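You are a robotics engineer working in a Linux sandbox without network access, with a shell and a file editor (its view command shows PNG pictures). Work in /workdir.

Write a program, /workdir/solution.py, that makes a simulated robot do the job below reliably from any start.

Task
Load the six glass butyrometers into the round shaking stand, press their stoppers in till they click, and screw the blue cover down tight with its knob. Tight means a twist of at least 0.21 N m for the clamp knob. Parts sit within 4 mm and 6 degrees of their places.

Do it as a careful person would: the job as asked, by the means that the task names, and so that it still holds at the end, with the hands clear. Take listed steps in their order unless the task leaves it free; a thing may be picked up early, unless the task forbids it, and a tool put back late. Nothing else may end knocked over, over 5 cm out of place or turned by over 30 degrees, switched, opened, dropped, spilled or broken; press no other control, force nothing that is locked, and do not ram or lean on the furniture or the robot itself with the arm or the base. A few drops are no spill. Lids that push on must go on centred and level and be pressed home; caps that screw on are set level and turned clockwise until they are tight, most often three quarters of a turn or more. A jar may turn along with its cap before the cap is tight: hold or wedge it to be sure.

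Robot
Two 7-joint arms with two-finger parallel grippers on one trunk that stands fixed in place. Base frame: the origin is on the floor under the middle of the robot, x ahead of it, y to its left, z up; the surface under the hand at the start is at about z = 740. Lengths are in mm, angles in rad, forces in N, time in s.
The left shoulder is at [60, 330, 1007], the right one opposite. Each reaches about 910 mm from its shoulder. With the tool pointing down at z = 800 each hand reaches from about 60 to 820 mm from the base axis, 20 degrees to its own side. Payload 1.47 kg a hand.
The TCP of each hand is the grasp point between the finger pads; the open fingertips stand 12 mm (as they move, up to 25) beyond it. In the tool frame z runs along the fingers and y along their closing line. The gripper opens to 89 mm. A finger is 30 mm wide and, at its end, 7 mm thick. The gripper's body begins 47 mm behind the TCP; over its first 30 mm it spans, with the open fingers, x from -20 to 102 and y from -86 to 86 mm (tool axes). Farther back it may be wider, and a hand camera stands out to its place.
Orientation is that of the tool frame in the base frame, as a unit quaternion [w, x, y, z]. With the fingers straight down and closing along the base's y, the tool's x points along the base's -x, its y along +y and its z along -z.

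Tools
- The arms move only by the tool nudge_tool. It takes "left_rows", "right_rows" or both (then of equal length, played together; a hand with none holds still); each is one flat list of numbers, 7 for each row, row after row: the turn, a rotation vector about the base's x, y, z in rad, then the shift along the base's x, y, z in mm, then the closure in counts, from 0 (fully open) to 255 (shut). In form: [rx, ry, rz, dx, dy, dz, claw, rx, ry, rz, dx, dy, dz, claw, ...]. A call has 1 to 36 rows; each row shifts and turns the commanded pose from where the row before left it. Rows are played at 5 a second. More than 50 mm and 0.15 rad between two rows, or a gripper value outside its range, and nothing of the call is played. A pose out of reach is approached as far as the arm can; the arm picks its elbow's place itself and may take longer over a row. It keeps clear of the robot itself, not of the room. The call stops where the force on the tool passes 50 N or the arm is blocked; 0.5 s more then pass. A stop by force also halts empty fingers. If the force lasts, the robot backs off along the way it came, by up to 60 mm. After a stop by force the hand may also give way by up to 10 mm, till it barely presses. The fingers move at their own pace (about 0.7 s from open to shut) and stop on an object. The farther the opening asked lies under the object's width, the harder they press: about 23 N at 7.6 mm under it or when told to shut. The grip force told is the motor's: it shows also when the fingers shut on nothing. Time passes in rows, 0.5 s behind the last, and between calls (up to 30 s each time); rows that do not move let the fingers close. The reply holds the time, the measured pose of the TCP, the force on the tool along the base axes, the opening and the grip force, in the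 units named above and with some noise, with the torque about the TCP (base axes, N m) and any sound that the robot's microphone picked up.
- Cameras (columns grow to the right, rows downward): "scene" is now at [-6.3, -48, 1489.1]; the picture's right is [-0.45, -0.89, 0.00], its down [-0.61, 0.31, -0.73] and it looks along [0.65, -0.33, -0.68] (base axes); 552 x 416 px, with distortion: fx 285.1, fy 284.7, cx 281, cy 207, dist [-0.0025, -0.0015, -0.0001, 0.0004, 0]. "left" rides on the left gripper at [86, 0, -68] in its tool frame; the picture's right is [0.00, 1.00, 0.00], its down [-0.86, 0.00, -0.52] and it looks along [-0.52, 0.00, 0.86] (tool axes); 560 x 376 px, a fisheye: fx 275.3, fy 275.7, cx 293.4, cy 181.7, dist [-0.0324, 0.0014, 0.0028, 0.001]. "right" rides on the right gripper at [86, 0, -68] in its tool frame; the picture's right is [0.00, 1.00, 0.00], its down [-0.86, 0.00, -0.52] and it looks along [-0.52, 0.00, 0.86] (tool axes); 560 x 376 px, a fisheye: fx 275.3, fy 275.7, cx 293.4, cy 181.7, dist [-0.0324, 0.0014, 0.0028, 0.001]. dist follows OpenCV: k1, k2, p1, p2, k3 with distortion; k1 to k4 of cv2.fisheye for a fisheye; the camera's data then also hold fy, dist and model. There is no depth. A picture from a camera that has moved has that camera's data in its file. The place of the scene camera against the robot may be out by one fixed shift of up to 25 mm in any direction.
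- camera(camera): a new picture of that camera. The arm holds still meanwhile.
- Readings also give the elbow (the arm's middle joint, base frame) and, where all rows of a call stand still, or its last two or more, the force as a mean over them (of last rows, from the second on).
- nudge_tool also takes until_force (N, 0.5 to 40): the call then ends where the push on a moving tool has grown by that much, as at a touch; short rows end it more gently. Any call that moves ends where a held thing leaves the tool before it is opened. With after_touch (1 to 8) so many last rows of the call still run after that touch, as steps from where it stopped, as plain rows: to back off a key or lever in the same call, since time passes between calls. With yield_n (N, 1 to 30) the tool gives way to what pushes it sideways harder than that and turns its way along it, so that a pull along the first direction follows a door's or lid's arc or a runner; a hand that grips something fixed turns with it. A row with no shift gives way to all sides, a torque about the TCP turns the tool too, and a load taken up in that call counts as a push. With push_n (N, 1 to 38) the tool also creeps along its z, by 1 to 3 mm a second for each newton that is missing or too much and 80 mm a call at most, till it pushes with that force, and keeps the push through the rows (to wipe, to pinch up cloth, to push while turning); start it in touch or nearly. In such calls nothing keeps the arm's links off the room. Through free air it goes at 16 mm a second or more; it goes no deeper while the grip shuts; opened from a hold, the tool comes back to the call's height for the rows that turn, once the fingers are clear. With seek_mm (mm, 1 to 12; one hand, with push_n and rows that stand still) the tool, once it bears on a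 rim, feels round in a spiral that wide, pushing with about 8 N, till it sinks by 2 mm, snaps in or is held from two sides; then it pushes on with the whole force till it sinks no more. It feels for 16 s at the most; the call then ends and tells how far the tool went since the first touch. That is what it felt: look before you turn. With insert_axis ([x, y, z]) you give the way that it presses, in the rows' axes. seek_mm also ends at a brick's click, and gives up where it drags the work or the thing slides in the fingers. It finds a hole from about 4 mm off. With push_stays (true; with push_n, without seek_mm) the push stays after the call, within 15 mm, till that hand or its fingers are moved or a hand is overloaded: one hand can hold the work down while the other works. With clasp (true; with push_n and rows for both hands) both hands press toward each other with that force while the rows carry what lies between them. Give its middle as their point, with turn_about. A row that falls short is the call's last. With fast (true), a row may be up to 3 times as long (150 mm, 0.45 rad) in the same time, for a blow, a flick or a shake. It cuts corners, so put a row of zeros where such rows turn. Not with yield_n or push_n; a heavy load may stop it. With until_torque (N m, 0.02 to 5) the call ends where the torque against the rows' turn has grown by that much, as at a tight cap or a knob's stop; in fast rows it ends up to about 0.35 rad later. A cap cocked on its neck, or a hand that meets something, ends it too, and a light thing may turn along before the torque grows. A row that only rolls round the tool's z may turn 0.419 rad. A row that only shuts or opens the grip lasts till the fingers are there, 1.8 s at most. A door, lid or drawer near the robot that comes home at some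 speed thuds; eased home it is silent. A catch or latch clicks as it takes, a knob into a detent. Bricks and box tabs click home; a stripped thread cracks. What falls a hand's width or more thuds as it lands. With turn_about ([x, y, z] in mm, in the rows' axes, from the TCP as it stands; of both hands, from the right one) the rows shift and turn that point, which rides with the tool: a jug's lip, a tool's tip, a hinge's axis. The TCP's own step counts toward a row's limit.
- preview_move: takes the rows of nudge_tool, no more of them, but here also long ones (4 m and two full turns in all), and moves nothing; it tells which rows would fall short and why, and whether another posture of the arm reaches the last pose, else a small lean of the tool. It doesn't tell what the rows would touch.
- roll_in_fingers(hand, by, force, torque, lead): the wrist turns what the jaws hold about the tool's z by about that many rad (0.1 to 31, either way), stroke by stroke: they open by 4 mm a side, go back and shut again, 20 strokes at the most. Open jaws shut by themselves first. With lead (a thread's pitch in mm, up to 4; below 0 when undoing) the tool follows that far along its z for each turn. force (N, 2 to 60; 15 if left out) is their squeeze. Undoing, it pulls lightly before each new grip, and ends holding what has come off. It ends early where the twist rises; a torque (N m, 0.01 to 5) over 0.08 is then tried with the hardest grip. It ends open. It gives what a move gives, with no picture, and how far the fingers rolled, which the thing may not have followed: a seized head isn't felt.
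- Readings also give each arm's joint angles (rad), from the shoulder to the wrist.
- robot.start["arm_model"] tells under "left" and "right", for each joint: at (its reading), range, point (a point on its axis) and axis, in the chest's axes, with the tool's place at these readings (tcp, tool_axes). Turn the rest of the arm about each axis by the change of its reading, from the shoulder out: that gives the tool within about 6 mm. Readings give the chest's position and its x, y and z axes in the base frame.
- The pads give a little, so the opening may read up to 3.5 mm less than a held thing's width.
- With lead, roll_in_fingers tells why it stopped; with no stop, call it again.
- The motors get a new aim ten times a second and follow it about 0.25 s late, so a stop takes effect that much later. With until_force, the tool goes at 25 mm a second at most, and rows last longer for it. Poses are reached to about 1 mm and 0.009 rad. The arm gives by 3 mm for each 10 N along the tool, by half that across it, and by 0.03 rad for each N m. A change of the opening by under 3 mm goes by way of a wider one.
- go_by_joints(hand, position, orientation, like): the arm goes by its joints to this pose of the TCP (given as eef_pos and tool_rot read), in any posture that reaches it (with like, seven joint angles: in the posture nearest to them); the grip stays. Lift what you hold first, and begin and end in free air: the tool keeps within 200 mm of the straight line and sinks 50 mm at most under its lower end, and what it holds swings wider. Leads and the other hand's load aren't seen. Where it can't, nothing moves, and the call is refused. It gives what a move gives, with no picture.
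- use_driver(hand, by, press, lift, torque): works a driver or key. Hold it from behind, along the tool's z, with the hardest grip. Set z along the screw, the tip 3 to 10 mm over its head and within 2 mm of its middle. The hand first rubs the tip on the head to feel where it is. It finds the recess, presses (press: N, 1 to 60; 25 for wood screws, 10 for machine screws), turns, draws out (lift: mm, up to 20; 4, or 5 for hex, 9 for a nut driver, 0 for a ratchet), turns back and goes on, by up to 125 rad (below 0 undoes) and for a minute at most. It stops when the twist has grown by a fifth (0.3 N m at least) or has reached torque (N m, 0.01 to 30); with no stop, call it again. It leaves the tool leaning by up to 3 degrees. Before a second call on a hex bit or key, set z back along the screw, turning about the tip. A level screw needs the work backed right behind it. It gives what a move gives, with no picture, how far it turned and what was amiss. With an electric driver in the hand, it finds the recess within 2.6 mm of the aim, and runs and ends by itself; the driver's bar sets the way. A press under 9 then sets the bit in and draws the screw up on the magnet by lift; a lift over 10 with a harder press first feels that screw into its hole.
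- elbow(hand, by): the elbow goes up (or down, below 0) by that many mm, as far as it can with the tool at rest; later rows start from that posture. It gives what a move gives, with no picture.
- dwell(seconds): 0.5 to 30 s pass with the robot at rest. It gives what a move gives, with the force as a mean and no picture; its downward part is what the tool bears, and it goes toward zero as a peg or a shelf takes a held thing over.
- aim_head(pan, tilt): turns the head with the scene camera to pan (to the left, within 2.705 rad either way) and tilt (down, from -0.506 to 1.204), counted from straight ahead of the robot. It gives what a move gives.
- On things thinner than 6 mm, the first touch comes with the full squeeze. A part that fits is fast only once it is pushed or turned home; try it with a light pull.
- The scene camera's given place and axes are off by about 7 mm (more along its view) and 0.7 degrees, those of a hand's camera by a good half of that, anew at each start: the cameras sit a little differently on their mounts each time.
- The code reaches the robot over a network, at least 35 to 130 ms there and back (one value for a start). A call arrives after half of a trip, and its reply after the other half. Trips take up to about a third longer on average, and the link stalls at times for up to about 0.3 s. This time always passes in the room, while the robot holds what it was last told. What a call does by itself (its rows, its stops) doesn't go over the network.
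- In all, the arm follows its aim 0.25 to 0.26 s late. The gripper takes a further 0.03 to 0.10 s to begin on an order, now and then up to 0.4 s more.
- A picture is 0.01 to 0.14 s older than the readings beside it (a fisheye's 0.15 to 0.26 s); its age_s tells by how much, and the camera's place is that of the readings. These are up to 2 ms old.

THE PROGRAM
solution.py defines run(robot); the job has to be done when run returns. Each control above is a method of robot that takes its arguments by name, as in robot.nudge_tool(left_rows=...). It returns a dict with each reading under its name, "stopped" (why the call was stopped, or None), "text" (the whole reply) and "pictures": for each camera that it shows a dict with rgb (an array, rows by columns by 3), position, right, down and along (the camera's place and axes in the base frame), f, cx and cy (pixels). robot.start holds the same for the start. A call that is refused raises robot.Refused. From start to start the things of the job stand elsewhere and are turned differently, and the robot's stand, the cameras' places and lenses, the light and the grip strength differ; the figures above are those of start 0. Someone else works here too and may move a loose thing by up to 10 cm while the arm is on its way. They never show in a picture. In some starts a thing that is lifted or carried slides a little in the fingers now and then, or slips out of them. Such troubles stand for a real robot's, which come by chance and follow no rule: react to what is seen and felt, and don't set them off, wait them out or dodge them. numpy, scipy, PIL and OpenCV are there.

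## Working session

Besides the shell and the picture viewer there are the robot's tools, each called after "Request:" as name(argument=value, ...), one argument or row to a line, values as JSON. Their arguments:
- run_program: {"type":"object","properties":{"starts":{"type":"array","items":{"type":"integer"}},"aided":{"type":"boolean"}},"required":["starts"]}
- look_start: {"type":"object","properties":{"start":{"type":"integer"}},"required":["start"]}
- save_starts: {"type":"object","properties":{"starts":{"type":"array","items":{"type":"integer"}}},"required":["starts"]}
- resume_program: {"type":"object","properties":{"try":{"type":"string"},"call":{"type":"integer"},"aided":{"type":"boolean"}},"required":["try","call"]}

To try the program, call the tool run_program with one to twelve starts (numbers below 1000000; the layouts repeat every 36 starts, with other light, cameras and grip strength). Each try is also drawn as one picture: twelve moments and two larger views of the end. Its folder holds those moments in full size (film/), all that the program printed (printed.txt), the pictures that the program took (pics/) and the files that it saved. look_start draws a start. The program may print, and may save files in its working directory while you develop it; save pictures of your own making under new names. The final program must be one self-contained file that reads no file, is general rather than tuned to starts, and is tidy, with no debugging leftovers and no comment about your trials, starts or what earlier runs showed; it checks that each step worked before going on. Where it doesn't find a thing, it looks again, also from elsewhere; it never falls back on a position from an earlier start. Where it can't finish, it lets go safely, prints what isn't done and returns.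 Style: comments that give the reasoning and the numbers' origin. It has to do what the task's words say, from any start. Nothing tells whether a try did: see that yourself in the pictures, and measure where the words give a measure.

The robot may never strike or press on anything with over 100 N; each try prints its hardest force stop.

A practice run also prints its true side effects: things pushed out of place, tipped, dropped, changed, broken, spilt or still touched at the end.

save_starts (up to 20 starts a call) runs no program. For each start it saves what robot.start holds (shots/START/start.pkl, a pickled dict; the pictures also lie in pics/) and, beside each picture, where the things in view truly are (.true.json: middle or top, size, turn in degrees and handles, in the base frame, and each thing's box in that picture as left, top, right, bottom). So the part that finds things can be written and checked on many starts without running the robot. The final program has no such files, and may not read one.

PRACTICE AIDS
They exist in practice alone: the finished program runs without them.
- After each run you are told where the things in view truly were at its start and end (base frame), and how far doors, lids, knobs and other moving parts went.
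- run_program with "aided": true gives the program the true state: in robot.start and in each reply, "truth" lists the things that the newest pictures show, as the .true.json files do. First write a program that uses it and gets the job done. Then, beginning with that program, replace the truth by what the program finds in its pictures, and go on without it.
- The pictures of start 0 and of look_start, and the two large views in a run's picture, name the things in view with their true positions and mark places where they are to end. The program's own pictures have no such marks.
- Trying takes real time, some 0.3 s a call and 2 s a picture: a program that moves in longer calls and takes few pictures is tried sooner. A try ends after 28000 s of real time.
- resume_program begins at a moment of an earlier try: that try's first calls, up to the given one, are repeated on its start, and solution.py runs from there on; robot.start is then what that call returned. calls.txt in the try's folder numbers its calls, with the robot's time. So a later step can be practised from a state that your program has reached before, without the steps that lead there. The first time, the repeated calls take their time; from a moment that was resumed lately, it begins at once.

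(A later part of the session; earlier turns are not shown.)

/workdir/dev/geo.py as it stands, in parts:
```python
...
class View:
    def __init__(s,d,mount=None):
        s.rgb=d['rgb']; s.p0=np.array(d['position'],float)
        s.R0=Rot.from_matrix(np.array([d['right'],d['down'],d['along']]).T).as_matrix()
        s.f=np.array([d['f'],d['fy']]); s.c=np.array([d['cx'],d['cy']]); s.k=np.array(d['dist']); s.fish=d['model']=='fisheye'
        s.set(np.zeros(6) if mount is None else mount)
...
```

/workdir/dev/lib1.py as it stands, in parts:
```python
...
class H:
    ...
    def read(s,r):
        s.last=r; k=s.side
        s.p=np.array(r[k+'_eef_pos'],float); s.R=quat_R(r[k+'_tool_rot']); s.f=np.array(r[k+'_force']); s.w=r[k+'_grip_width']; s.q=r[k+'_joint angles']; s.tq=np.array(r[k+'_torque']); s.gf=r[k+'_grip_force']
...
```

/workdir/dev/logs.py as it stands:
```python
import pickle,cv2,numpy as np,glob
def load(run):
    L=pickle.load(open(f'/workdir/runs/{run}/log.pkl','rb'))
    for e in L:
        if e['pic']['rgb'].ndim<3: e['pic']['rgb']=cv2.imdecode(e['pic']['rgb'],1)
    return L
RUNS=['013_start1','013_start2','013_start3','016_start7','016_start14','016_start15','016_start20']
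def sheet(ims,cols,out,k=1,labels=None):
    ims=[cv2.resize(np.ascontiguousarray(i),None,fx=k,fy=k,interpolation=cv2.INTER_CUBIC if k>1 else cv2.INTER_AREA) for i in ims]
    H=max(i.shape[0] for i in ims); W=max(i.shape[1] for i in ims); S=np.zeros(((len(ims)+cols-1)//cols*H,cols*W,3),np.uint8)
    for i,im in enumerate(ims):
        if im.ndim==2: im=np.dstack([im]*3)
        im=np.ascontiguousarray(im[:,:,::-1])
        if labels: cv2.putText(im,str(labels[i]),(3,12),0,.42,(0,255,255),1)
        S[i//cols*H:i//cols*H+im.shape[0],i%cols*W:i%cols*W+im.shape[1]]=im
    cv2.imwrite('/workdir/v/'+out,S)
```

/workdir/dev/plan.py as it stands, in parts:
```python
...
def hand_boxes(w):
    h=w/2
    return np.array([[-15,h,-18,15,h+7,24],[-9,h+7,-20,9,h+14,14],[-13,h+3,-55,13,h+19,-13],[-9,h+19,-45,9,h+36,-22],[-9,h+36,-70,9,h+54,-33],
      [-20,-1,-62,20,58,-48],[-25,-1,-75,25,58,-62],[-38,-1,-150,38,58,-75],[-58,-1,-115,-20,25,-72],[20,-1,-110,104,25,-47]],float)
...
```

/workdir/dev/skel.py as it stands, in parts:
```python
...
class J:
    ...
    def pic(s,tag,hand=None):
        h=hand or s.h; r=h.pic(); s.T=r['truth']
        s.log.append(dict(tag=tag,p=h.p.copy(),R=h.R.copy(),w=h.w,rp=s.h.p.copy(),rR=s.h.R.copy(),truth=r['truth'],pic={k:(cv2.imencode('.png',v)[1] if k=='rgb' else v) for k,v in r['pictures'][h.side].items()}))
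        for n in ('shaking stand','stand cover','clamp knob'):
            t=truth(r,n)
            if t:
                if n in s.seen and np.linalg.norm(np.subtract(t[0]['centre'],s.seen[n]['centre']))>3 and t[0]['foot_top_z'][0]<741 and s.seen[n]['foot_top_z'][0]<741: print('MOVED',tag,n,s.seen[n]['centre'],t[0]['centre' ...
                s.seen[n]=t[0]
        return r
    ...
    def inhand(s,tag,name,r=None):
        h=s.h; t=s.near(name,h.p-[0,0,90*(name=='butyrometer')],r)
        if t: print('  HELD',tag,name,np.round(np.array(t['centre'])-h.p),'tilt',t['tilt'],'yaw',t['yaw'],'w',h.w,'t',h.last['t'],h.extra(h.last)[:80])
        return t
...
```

View /workdir/v/a.png

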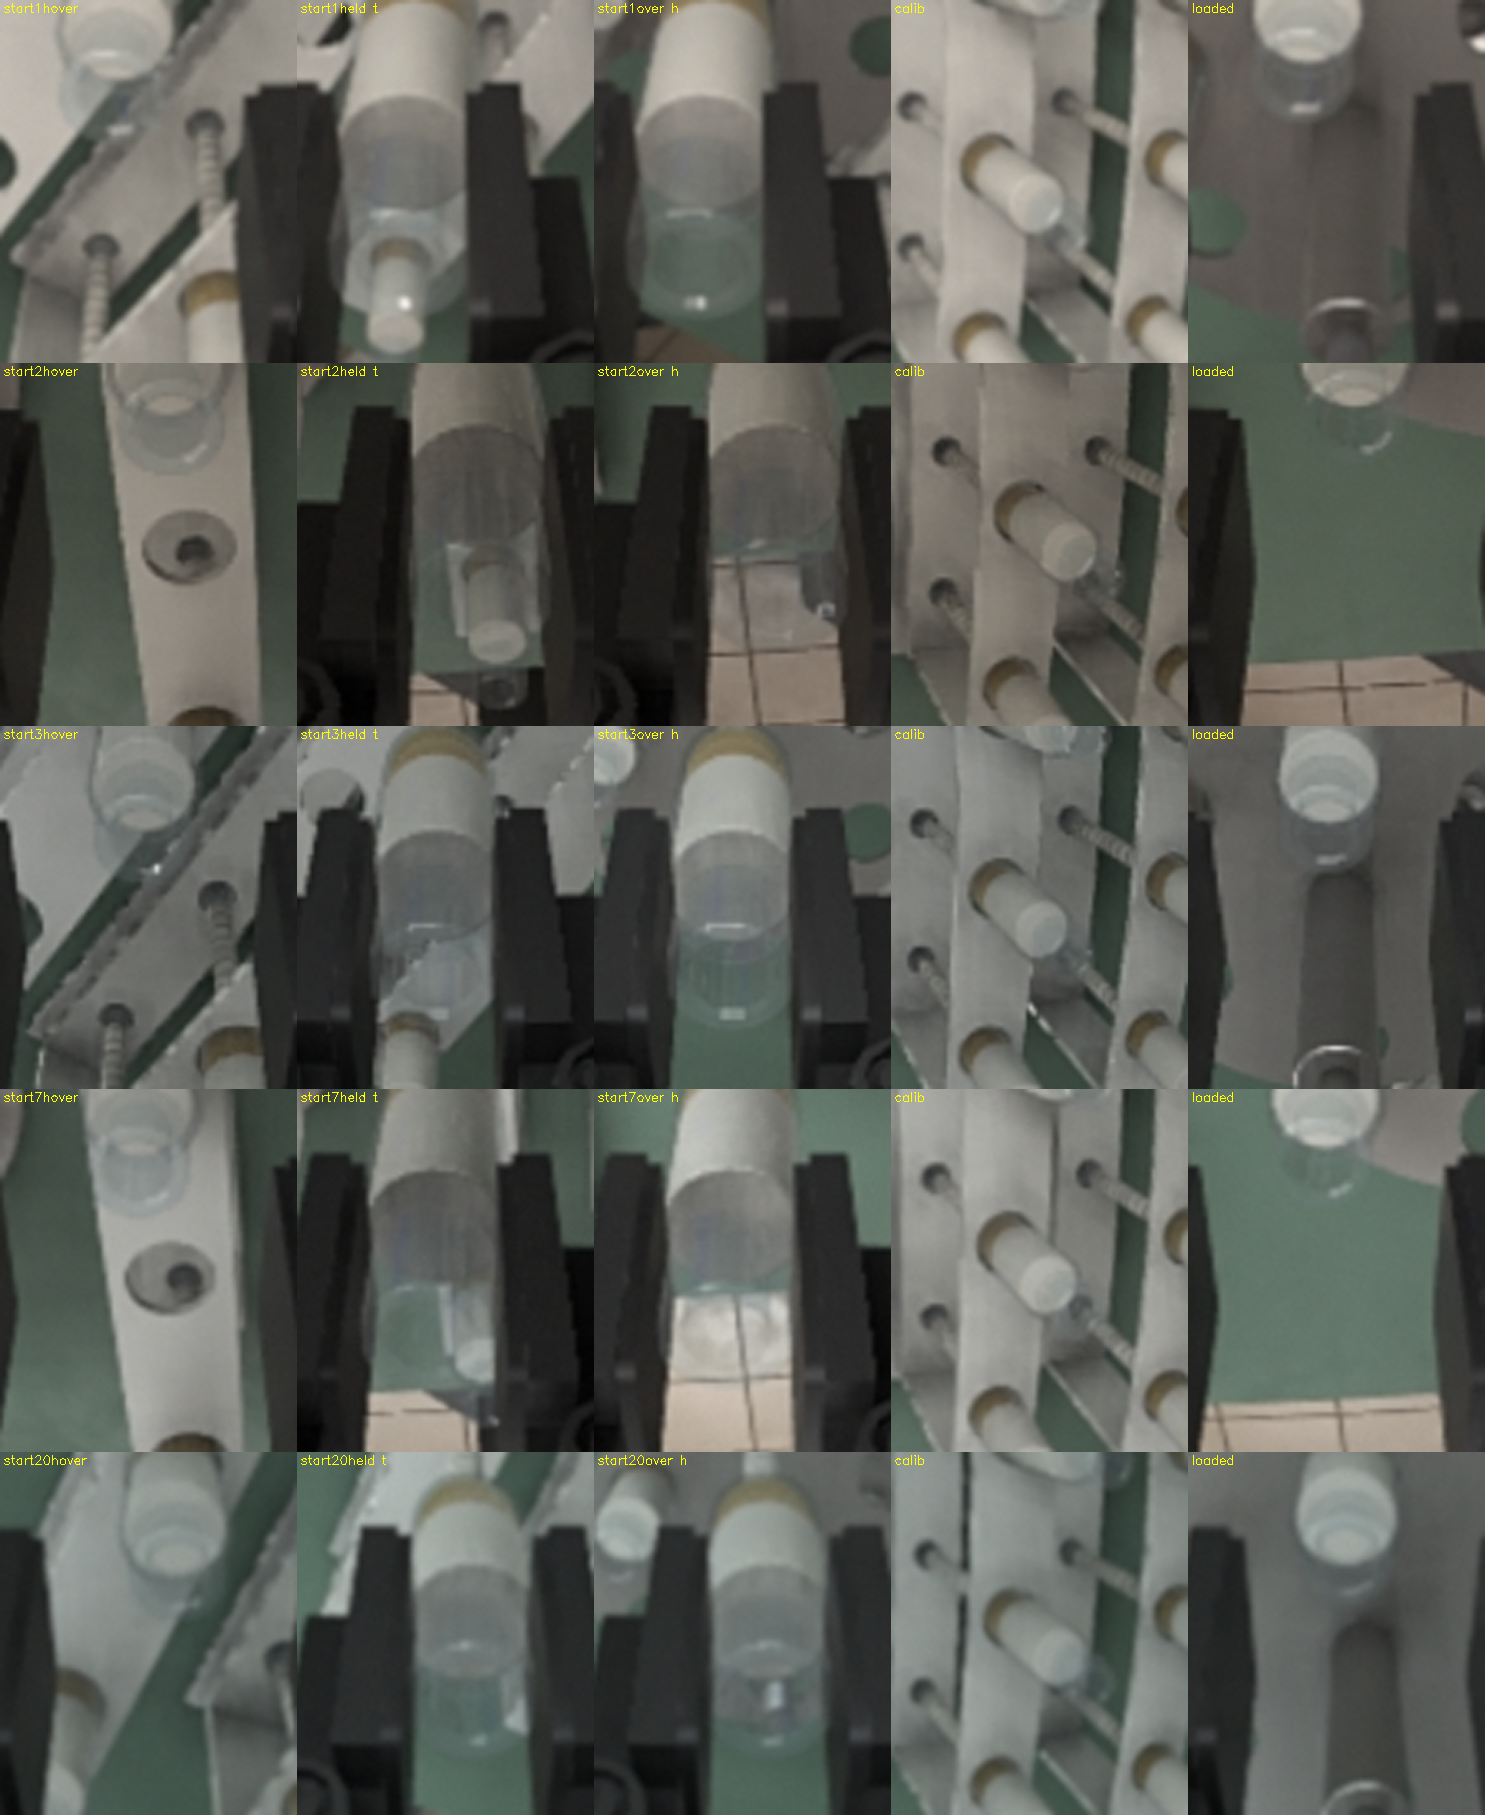

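```bash
cd /workdir/dev; cat m2.py | head -60; python - <<'EOF'
from logs import *
L=load('016_start7')
tags=['hover rubber stopper','over neck','stoppered','hover stand cover','held cover','underside','over stud','cover on','hover clamp knob','held knob','knob over','end']
E=[[e for e in L if e['tag']==t][-1 if t=='over neck' else 0] for t in tags]
sheet([e['pic']['rgb'] for e in E],3,'a.png',.95,tags)
EOF
```

```text
import sys; sys.path.insert(0,'dev')
from geo import *
P='runs/003_start0/pics/'
V=[View(loadpic(P+f'{i:03d}_right.png')) for i in (4,7,9,11,14,19,22,24,27,30)]
for v in V: v.g=np.sqrt(v.rgb.astype(np.float32))
names=dict(sx=655,sy=-402,syaw=np.radians(-162),zp=862,Rp=72,Rh=52,rh=13.5,cx=850,cy=-271,cz=746,cR=72.5,hz=770,hr=15,hh=4.5,kx=778,ky=-122,kz=763,kr=15,stz=772,str=10,zb=746,Rb=75)
ST=[(646,-172),(688,-130),(682,-209),(725,-166),(719,-246),(762,-203)]
for i,s in enumerate(ST): names[f'x{i}']=s[0]; names[f'y{i}']=s[1]
for i in range(6): names[f'm{i}']=0
K=list(names); x=np.array([names[k] for k in K],float)
def circles(x):
    p=dict(zip(K,x)); C=[]
    C.append((p['sx'],p['sy'],p['zp'],p['Rp'],'far'))
    for i in range(6):
        a=p['syaw']+i*np.pi/3; C.append((p['sx']+p['Rh']*np.cos(a),p['sy']+p['Rh']*np.sin(a),p['zp'],p['rh'],'near'))
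    C.append((p['cx'],p['cy'],p['cz'],p['cR'],'far')); C.append((p['cx'],p['cy'],p['hz'],p['hr'],'all')); C.append((p['cx'],p['cy'],p['hz'],p['hh'],'all'))
    C.append((p['kx'],p['ky'],p['kz'],p['kr'],'far'))
    for i in range(6): C.append((p[f'x{i}'],p[f'y{i}'],p['stz'],p['str'],'far'))
    return C
def pts(C,ci,a):
    A=np.array([c[:4] for c in C])[ci]; return A[:,:3]+A[:,3:]*np.stack([np.cos(a),np.sin(a),0*a],-1)
for rng in (6,4,3,2,1.5,1.5):
    C=circles(x); obs=[]
    for v in V:
        v.set(x[-6:]); ci=[];aa=[]
        for j,c in enumerate(C):
            n=int(np.clip(c[3]*2,16,100)); a=np.arange(n)*2*np.pi/n
            X=np.array(c[:3])+c[3]*np.stack([np.cos(a),np.sin(a),0*a],-1)
            s=((X-v.p)[:,:2]*np.stack([np.cos(a),np.sin(a)],-1)).sum(1)
            ok=s>0 if c[4]=='far' else s<0 if c[4]=='near' else s==s
            ci+=[j]*ok.sum(); aa+=list(a[ok])
        ci=np.array(ci); aa=np.array(aa)
        u=v.proj(pts(C,ci,aa)); t=v.proj(pts(C,ci,aa+.01))-u; t/=np.linalg.norm(t,axis=1)[:,None]; n=t[:,::-1]*[1,-1]
        s=np.arange(-rng-.5,rng+.51,.25); S=u[:,None]+s[None,:,None]*n[:,None]
        pr=np.stack([map_coordinates(v.g[...,c],[S[...,1],S[...,0]],order=3) for c in range(3)],-1)
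        g=np.linalg.norm(pr[:,4:]-pr[:,:-4],axis=-1); k=g.argmax(1); ok=(k>0)&(k<g.shape[1]-1)&(g.max(1)>.6)&(u[:,0]>10)&(u[:,0]<550)&(u[:,1]>3)&(u[:,1]<345)
        k=np.clip(k,1,g.shape[1]-2); I=np.arange(len(k)); d=(g[I,k-1]-g[I,k+1])/(2*(g[I,k-1]-2*g[I,k]+g[I,k+1])-1e-9)
        e=u+n*(s[k+2]+d*.25)[:,None]; obs.append((ci[ok],aa[ok],e[ok],n[ok]))
    def res(x,split=False):
        C=circles(x); r=[]
        for v,(ci,aa,e,n) in zip(V,obs):
            v.set(x[-6:]); r.append(((v.proj(pts(C,ci,aa))-e)*n).sum(1))
        return r if split else np.concatenate(r)
    x=least_squares(res,x,loss='cauchy',f_scale=rng/6,x_scale='jac').x
    print(rng,[round(np.median(np.abs(r)),2) for r in res(x,True)])
print({k:round(a,4 if k[0]=='m' or k=='syaw' else 2) for k,a in zip(K,x.tolist())})
np.save('dev/mount0.npy',x[-6:])
C=circles(x); ims=[draw(V[i],[circ(c[:3],c[3],24) for c in C],2) for i in (1,4,7,9)]
cv2.imwrite('v/a.png',np.vstack([np.hstack(ims[:2]),np.hstack(ims[2:])]))
```

View /workdir/v/a.png

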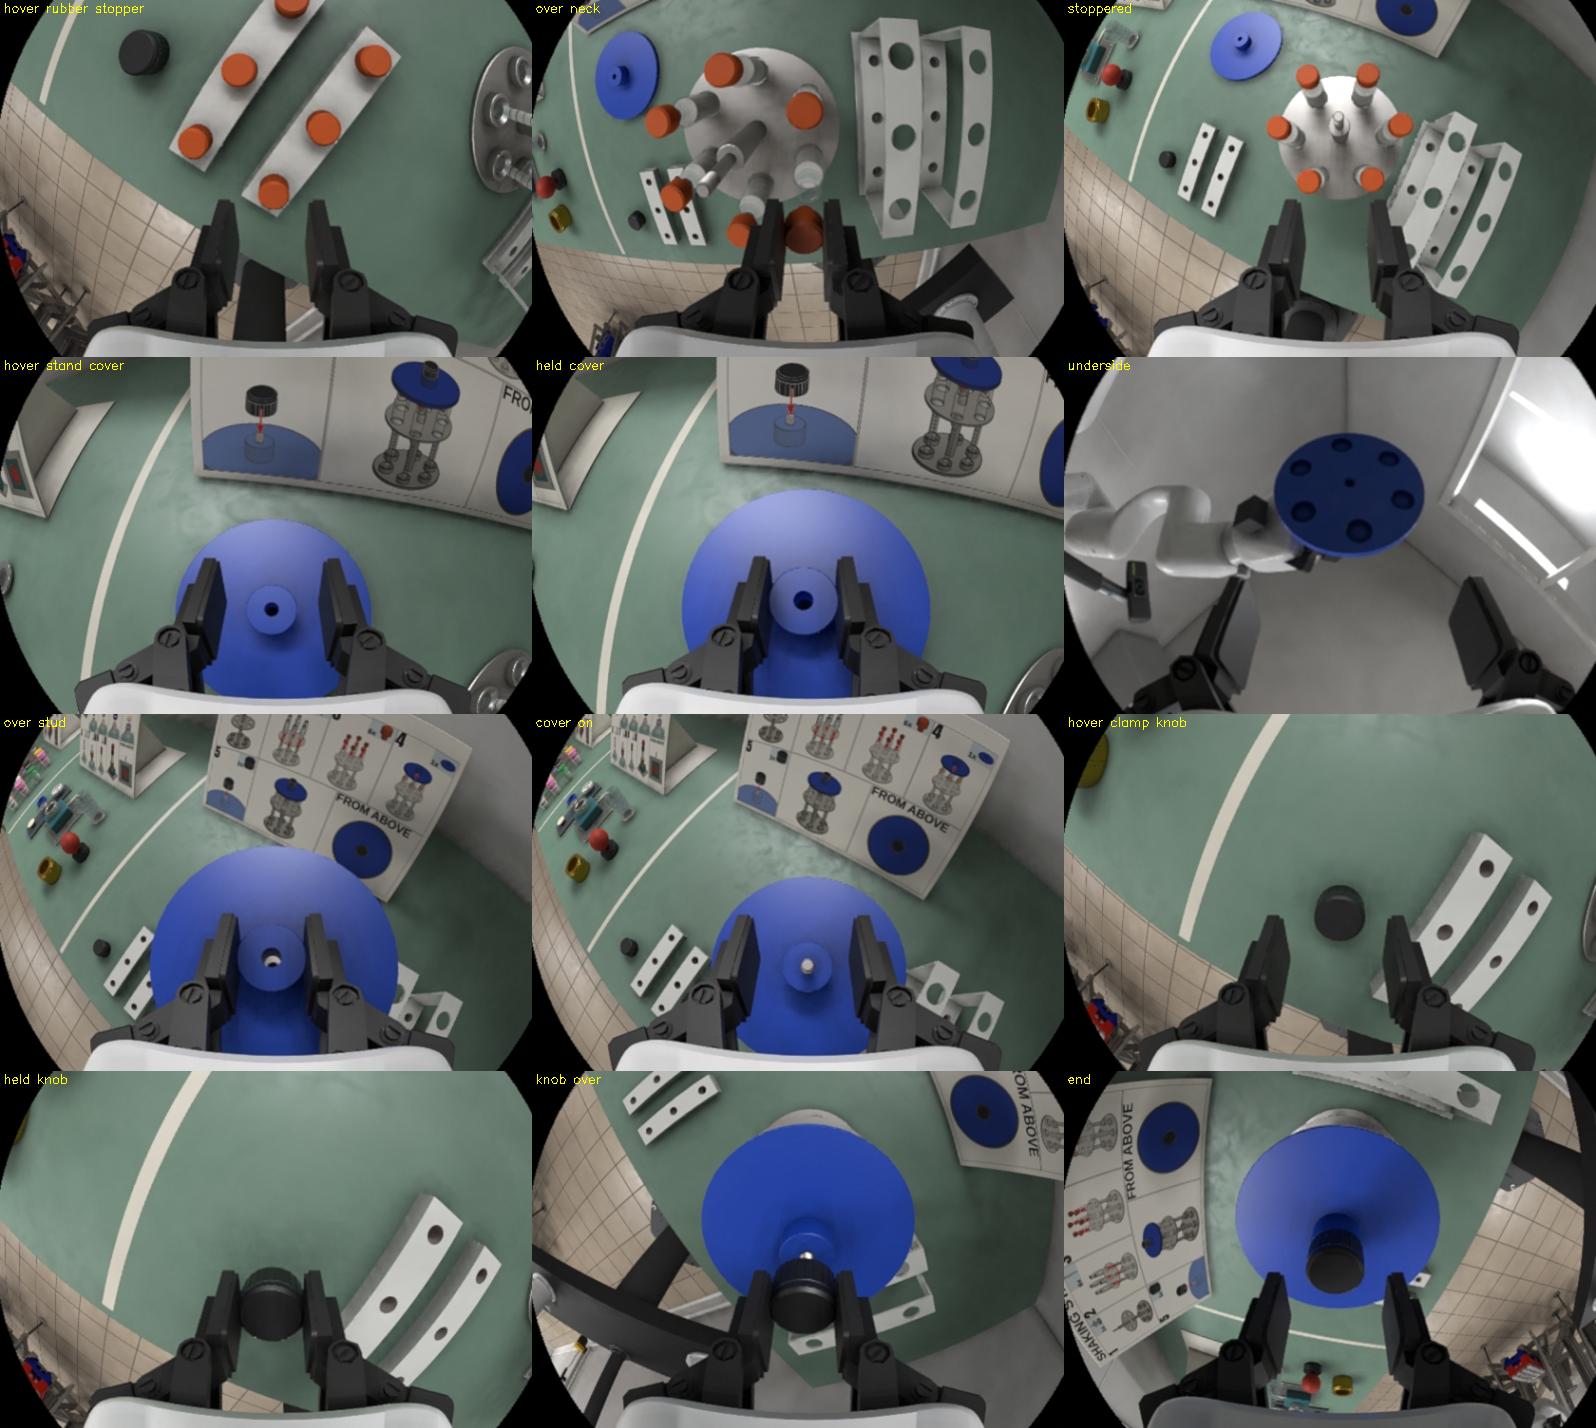

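```bash
cd /workdir/dev; cat > see.py <<'EOF'
import numpy as np, cv2
from scipy.ndimage import map_coordinates, maximum_filter
from scipy.optimize import least_squares
from scipy.spatial.transform import Rotation
exec(open('/workdir/dev/plan.py').read())
NONE=np.nan
def unit(v): return v/np.linalg.norm(v,axis=-1,keepdims=True)
def ramp(x,lo,hi): return np.clip((x-lo)/(hi-lo),0,1)
class View:
    def __init__(s,pic,p,R,w,mount=np.zeros(6)):
        s.rgb=pic['rgb']; s.p0=np.array(pic['position'],float)
        s.R0=Rotation.from_matrix(np.array([pic['right'],pic['down'],pic['along']]).T).as_matrix()
        s.f=np.array([pic['f'],pic['fy']]); s.c=np.array([pic['cx'],pic['cy']]); s.k=np.array(pic['dist'])
        s.mount(mount)
        s.tone=np.sqrt(s.rgb.astype(np.float32))
        s.log=np.log(cv2.GaussianBlur(s.rgb.astype(np.float32),(0,0),.7)+4)
        h,wd=s.rgb.shape[:2]
        free=np.zeros((h,wd),np.uint8); cv2.circle(free,tuple(int(x) for x in s.c),int(1.03*s.f[0]),1,-1); free[[0,1,-2,-1]]=0; free[:,[0,1,-2,-1]]=0
        t=np.stack(np.meshgrid(*[[0,.5,1]]*3),-1).reshape(-1,3)
        for b in hand_boxes(w)[:7]:
            for sy in (1,-1):
                uv=s.project(p+((b[:3]+t*(b[3:]-b[:3]))*[1,sy,1])@R.T)
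                cv2.fillConvexPoly(free,cv2.convexHull(uv.round().astype(np.int32)),0)
        s.free=cv2.erode(free,np.ones((5,5))).astype(np.float32)
    def mount(s,m):
        s.p=s.p0+s.R0@m[:3]; s.R=s.R0@Rotation.from_rotvec(m[3:6]).as_matrix()
    def project(s,X):
        c=(np.asarray(X,float)-s.p)@s.R; r=np.hypot(c[...,0],c[...,1])+1e-9
        t=np.arctan2(r,c[...,2]); t2=np.minimum(t*t,2.5); k=s.k
        return c[...,:2]*(t*(1+t2*(k[0]+t2*(k[1]+t2*(k[2]+t2*k[3]))))/r)[...,None]*s.f+s.c
    def at(s,img,X):
        uv=s.project(X).astype(np.float32)
        return cv2.remap(img,uv,None,cv2.INTER_LINEAR),cv2.remap(s.free,uv,None,cv2.INTER_NEAREST)
def orange(v):
    r,g,b=np.moveaxis(v.log,2,0); return ramp(r-g,.35,.55)*ramp(g-b,.15,.35)
def blue(v):
    r,g,b=np.moveaxis(v.log,2,0); return ramp(b-np.maximum(r,g),.12,.3)
def green(v):
    r,g,b=np.moveaxis(v.log,2,0); return ramp(g-(r+b)/2,.08,.14)*ramp(r-b,.35,.25)
def dark(v):
    g=v.log[...,1]; table=np.median(g[green(v)*v.free>.9]); return ramp(table-v.log.max(2),.1,.5)*(1-green(v))
def tan(v):
    r,g,b=np.moveaxis(v.log,2,0); return np.where(r-g>.35,0,np.minimum(r,g)-b)
def grid(centre,half,step,z):
    g=np.arange(-half,half+step/2,step)
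    return np.stack([*np.meshgrid(centre[0]+g,centre[1]+g,indexing='ij'),np.full((len(g),len(g)),z)],-1)
def peaks(score,X,least,apart):
    i,j=np.nonzero((score==maximum_filter(score,apart))&(score>least)); o=np.argsort(-score[i,j])
    return [(X[a,b,:2],float(score[a,b])) for a,b in zip(i[o],j[o])]
def radii(r,step):
    g=np.arange(-int(r/step)-2,int(r/step)+3)*step; return np.stack(np.meshgrid(g,g,indexing='ij'),-1)
def find_discs(views,colour,z,inner,outer,centre,half,step=2):
    X=grid(centre,half,step,z); tot=n=0
    for v in views:
        a,ok=v.at(colour(v),X); tot=tot+a*ok; n=n+ok
    m=(tot/np.maximum(n,1)).astype(np.float32)
    d=np.linalg.norm(radii(outer+6,step),axis=-1); A=1.*(d<=inner); B=1.*((d>=outer)&(d<=outer+6))
    return peaks(cv2.filter2D(m,-1,A/A.sum()-B/B.sum()),X,.3,2*int(inner/step)+1)
def find_stand(views,z,centre,half,step=2):
    X=grid(centre,half,step,z); tot=n=0
    for v in views:
        a,ok=v.at(v.tone,X); a=cv2.GaussianBlur(a,(0,0),.8); gx,gy=np.gradient(a,axis=(0,1)); e=((gx+1j*gy)**2).sum(2)
        tot=tot+ok*e/(np.abs(e)+.25); n=n+ok
    e=tot/np.maximum(n,1); D=radii(76,step); D=D[...,0]+1j*D[...,1]
    def match(C,r):
        T=sum(np.exp(-.5*((abs(D-c)-r)/1.5)**2+2j*np.angle(D-c)) for c in C); T/=abs(T).sum()
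        return cv2.filter2D(e.real,-1,T.real)+cv2.filter2D(e.imag,-1,T.imag)
    yaws=np.radians(np.arange(0,60,3.))
    S=(np.array([match(52*np.exp(1j*(y+np.arange(6)*np.pi/3)),12.5) for y in yaws])+match([0],72))/2
    k,i,j=np.unravel_index(S.argmax(),S.shape)
    S2=S.max(0); S2[max(i-12,0):i+12,max(j-12,0):j+12]=0
    return np.r_[X[i,j,:2],yaws[k]],S.max(),S2.max()
def tan_score(views,X):
    tot=n=0
    for v in views:
        T=tan(v); u=(v.p-X)*[1,1,0]; d=np.linalg.norm(u,axis=-1); u=u/d[...,None]; w=u[...,[1,0,2]]*[1,-1,0]
        band=np.mean([v.at(T,X+11*(np.cos(a)*u+np.sin(a)*w))[0] for a in (-.7,0,.7)],0)
        milk,ok1=v.at(T,X+11*u+[0,0,20]); front,ok2=v.at(T,X+19*u-[0,0,6])
        ok=ok1*ok2*(d>.3*(v.p[2]-X[...,2]))*(d<420)
        tot=tot+ok*np.clip(band-np.maximum(milk,front),-.1,.3); n=n+ok
    return tot/np.maximum(n,min(len(views),3))
def outline(v,C):
    """rows of C: x, y, radius, z of the far half's edge, z of the near half's"""
    n=np.clip(2*C[:,2],20,100).astype(int); i=np.repeat(np.arange(len(C)),n)
    a=np.concatenate([np.arange(k)*2*np.pi/k for k in n]); d=np.c_[np.cos(a),np.sin(a)]
    facing=(unit(C[i,:2]+C[i,2:3]*d-v.p[:2])*d).sum(1); col=np.where(facing>0,3,4)
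    ok=np.isfinite(C[i,col]); i,d,col=i[ok],d[ok],col[ok]
    return i,d,col
def points(C,i,d,col): return np.c_[C[i,:2]+C[i,2:3]*d,C[i,col]]
def edges(v,C,span):
    i,d,col=outline(v,C); X=points(C,i,d,col); u=v.project(X)
    n=unit(v.project(X+np.c_[-d[:,1],d[:,0],0*col]*.1)-u)[:,::-1]*[1,-1]
    s=np.arange(-span-.5,span+.51,.25); S=(u[:,None]+s[:,None]*n[:,None]).astype(np.float32)
    seen=cv2.remap(v.free,S,None,cv2.INTER_NEAREST).min(1)>0
    pr=np.stack([map_coordinates(v.spline[c],[S[...,1],S[...,0]],prefilter=False) for c in range(3)],-1)
    g=np.linalg.norm(pr[:,4:]-pr[:,:-4],axis=-1); k=g.argmax(1)
    ok=seen&(k>0)&(k<g.shape[1]-1)&(g.max(1)>.45)
    k=np.clip(k,1,g.shape[1]-2); a,b,c=(g[np.arange(len(k)),k+j] for j in (-1,0,1))
    off=s[k+2]+.25*(a-c)/(2*(a-2*b+c)-1e-9)
    return (i[ok],d[ok],col[ok]),(u+n*off[:,None])[ok],n[ok],seen.sum()
def fit(views,model,x,spans=(4,2.5,1.5),mount=False):
    from scipy.ndimage import spline_filter
    for v in views:
        if not hasattr(v,'spline'): v.spline=[spline_filter(v.tone[...,c]) for c in range(3)]
    x=np.array(x,float)
    def misses(x):
        C=model(x); out=[]
        for v,(where,e,n,_) in zip(views,found):
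            if mount: v.mount(x[-6:])
            out.append(((v.project(points(C,*where))-e)*n).sum(1))
        return np.concatenate(out)
    for span in spans:
        found=[edges(v,model(x),span) for v in views]
        if len(misses(x))<len(x)+8: return x,0.
        x=least_squares(misses,x,loss='cauchy',f_scale=span/5,x_scale='jac',max_nfev=15).x
    m=misses(x); fit.med=np.median(abs(m))
    return x,(abs(m)<.7).sum()/max(sum(f[3] for f in found),20)
def stand_model(x,z=866,R=72,r=12.5,P=52):
    a=x[2]+np.arange(6)*np.pi/3
    return np.array([[x[0],x[1],R,z,NONE]]+[[x[0]+P*np.cos(b),x[1]+P*np.sin(b),r,NONE,z] for b in a])
EOF
cat > t1.py <<'EOF'
from logs import *; from see import *; import time
np.set_printoptions(suppress=True,linewidth=220,precision=2)
def tr(L,n,i=1): return np.array([t['centre'][:2] for t in L[i]['truth'] if t['name']==n])
def rep(P,T,k=8): return ' '.join('%.2f/%.0f'%(s,np.linalg.norm(T-p,axis=1).min()) for p,s in P[:k])
for run in RUNS:
    L=load(run); t0=time.time(); V=[View(e['pic'],e['p'],e['R'],e['w']) for e in L[:9]]; c=(660,-350)
    st=[t for t in L[1]['truth'] if t['name']=='shaking stand'][0]
    x,s,s2=find_stand(V[:3],866,c,380); print(run,'stand',x[:2]-st['centre'][:2],round((np.degrees(x[2])-st['yaw']+30)%60-30),round(s,2),round(s2,2),'t',round(time.time()-t0,1))
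    print('  cover',rep(find_discs(V[:3],blue,749,66,80,c,380),tr(L,'stand cover')),'| knob',rep(find_discs(V[:3],dark,754,12,23,c,380),tr(L,'clamp knob')))
    print('  stop',rep(find_discs(V[:3],orange,767,7,15,c,380),tr(L,'rubber stopper',2)))
    X=grid(c,380,2,866); t0=time.time(); print('  tube',rep(peaks(tan_score(V,X),X,.04,11),tr(L,'butyrometer')),round(time.time()-t0,1))
e=load('016_start14')[11]; v=View(e['pic'],e['p'],e['R'],e['w']); e=load('016_start14')[1]; w=View(e['pic'],e['p'],e['R'],e['w'])
sheet([(u.rgb*(.5+.5*u.free[...,None])).astype(np.uint8) for u in (v,w)]+[(np.clip(f(w),0,1)*255).astype(np.uint8) for f in (dark,lambda v:tan(v)*2.5)],2,'a.png',1.2)
EOF
python t1.py
```

```text
013_start1 stand [ 4. 10.] 1 0.67 0.16 t 0.8
  cover 0.97/16 0.70/334 | knob 0.82/12 0.76/211 0.46/393 0.45/493 0.38/482 0.38/553 0.36/583 0.31/317
  stop 0.99/10 0.99/10 0.99/12 0.99/10 0.99/11 0.99/10 0.47/323
  tube 0.19/131 0.14/148 0.10/10 0.10/564 0.10/608 0.10/609 0.10/611 0.10/612 0.5
013_start2 stand [ 4. -4.] 0 0.62 0.17 t 0.6
  cover 1.00/7 0.69/285 | knob 0.99/6 0.79/243 0.50/438 0.45/357 0.37/469 0.33/482 0.31/460 0.31/526
  stop 1.00/6 1.00/6 1.00/6 1.00/6 1.00/6 1.00/5 0.55/313
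  tube 0.18/203 0.10/6 0.10/556 0.10/553 0.10/572 0.10/600 0.10/602 0.10/599 0.5
013_start3 stand [-1.  4.] -1 0.51 0.17 t 0.6
  cover 0.99/7 0.71/309 | knob 0.98/2 0.79/195 0.48/332 0.48/465 0.47/397 0.45/476 0.30/532
  stop 0.96/1 0.95/2 0.95/2 0.95/0 0.95/2 0.95/2 0.51/304
  tube 0.16/160 0.15/539 0.14/7 0.13/8 0.12/7 0.11/180 0.11/539 0.10/6 0.5
016_start7 stand [5. 2.] 1 0.65 0.18 t 0.6
  cover 0.99/4 0.65/317 | knob 0.98/4 0.80/256 0.54/532 0.41/343 0.32/348 0.31/607 0.31/423
  stop 0.99/5 0.99/6 0.99/5 0.99/4 0.99/4 0.99/4 0.44/313
  tube 0.18/202 0.15/6 0.13/5 0.13/4 0.11/4 0.10/552 0.10/565 0.10/633 0.6
016_start14 stand [5. 2.] -1 0.57 0.17 t 0.6
  cover 0.99/11 0.59/252 | knob 0.95/14 0.69/226 0.49/467 0.47/383 0.35/437 0.33/121 0.32/124 0.31/111
  stop 0.98/9 0.98/8 0.98/8 0.98/8 0.98/7 0.97/9 0.31/333
  tube 0.22/3 0.17/1 0.17/1 0.15/2 0.14/1 0.12/235 0.12/2 0.11/225 0.4
016_start15 stand [ 9. -2.] 1 0.6 0.16 t 0.6
  cover 1.00/9 0.73/338 0.39/219 | knob 0.79/166 0.67/6 0.47/473 0.39/545 0.38/450 0.31/369 0.31/597 0.31/584
  stop 0.99/8 0.98/8 0.98/8 0.98/7 0.98/8 0.94/9 0.31/316
  tube 0.19/7 0.17/8 0.15/8 0.15/550 0.15/179 0.13/8 0.11/6 0.11/7 0.5
016_start20 stand [-2. -2.] 1 0.62 0.19 t 0.6
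  cover 0.99/6 0.66/360 | knob 0.98/4 0.84/227 0.56/449 0.47/480 0.44/368 0.43/447 0.40/365 0.38/341
  stop 0.96/3 0.95/7 0.95/6 0.95/2 0.93/4 0.93/6 0.36/303
  tube 0.20/2 0.20/126 0.19/556 0.19/1 0.17/0 0.16/0 0.16/0 0.16/1 0.6/workdir/dev/see.py:76: RuntimeWarning: invalid value encountered in divide
  T=tan(v); u=(v.p-X)*[1,1,0]; d=np.linalg.norm(u,axis=-1); u=u/d[...,None]; w=u[...,[1,0,2]]*[1,-1,0]
```

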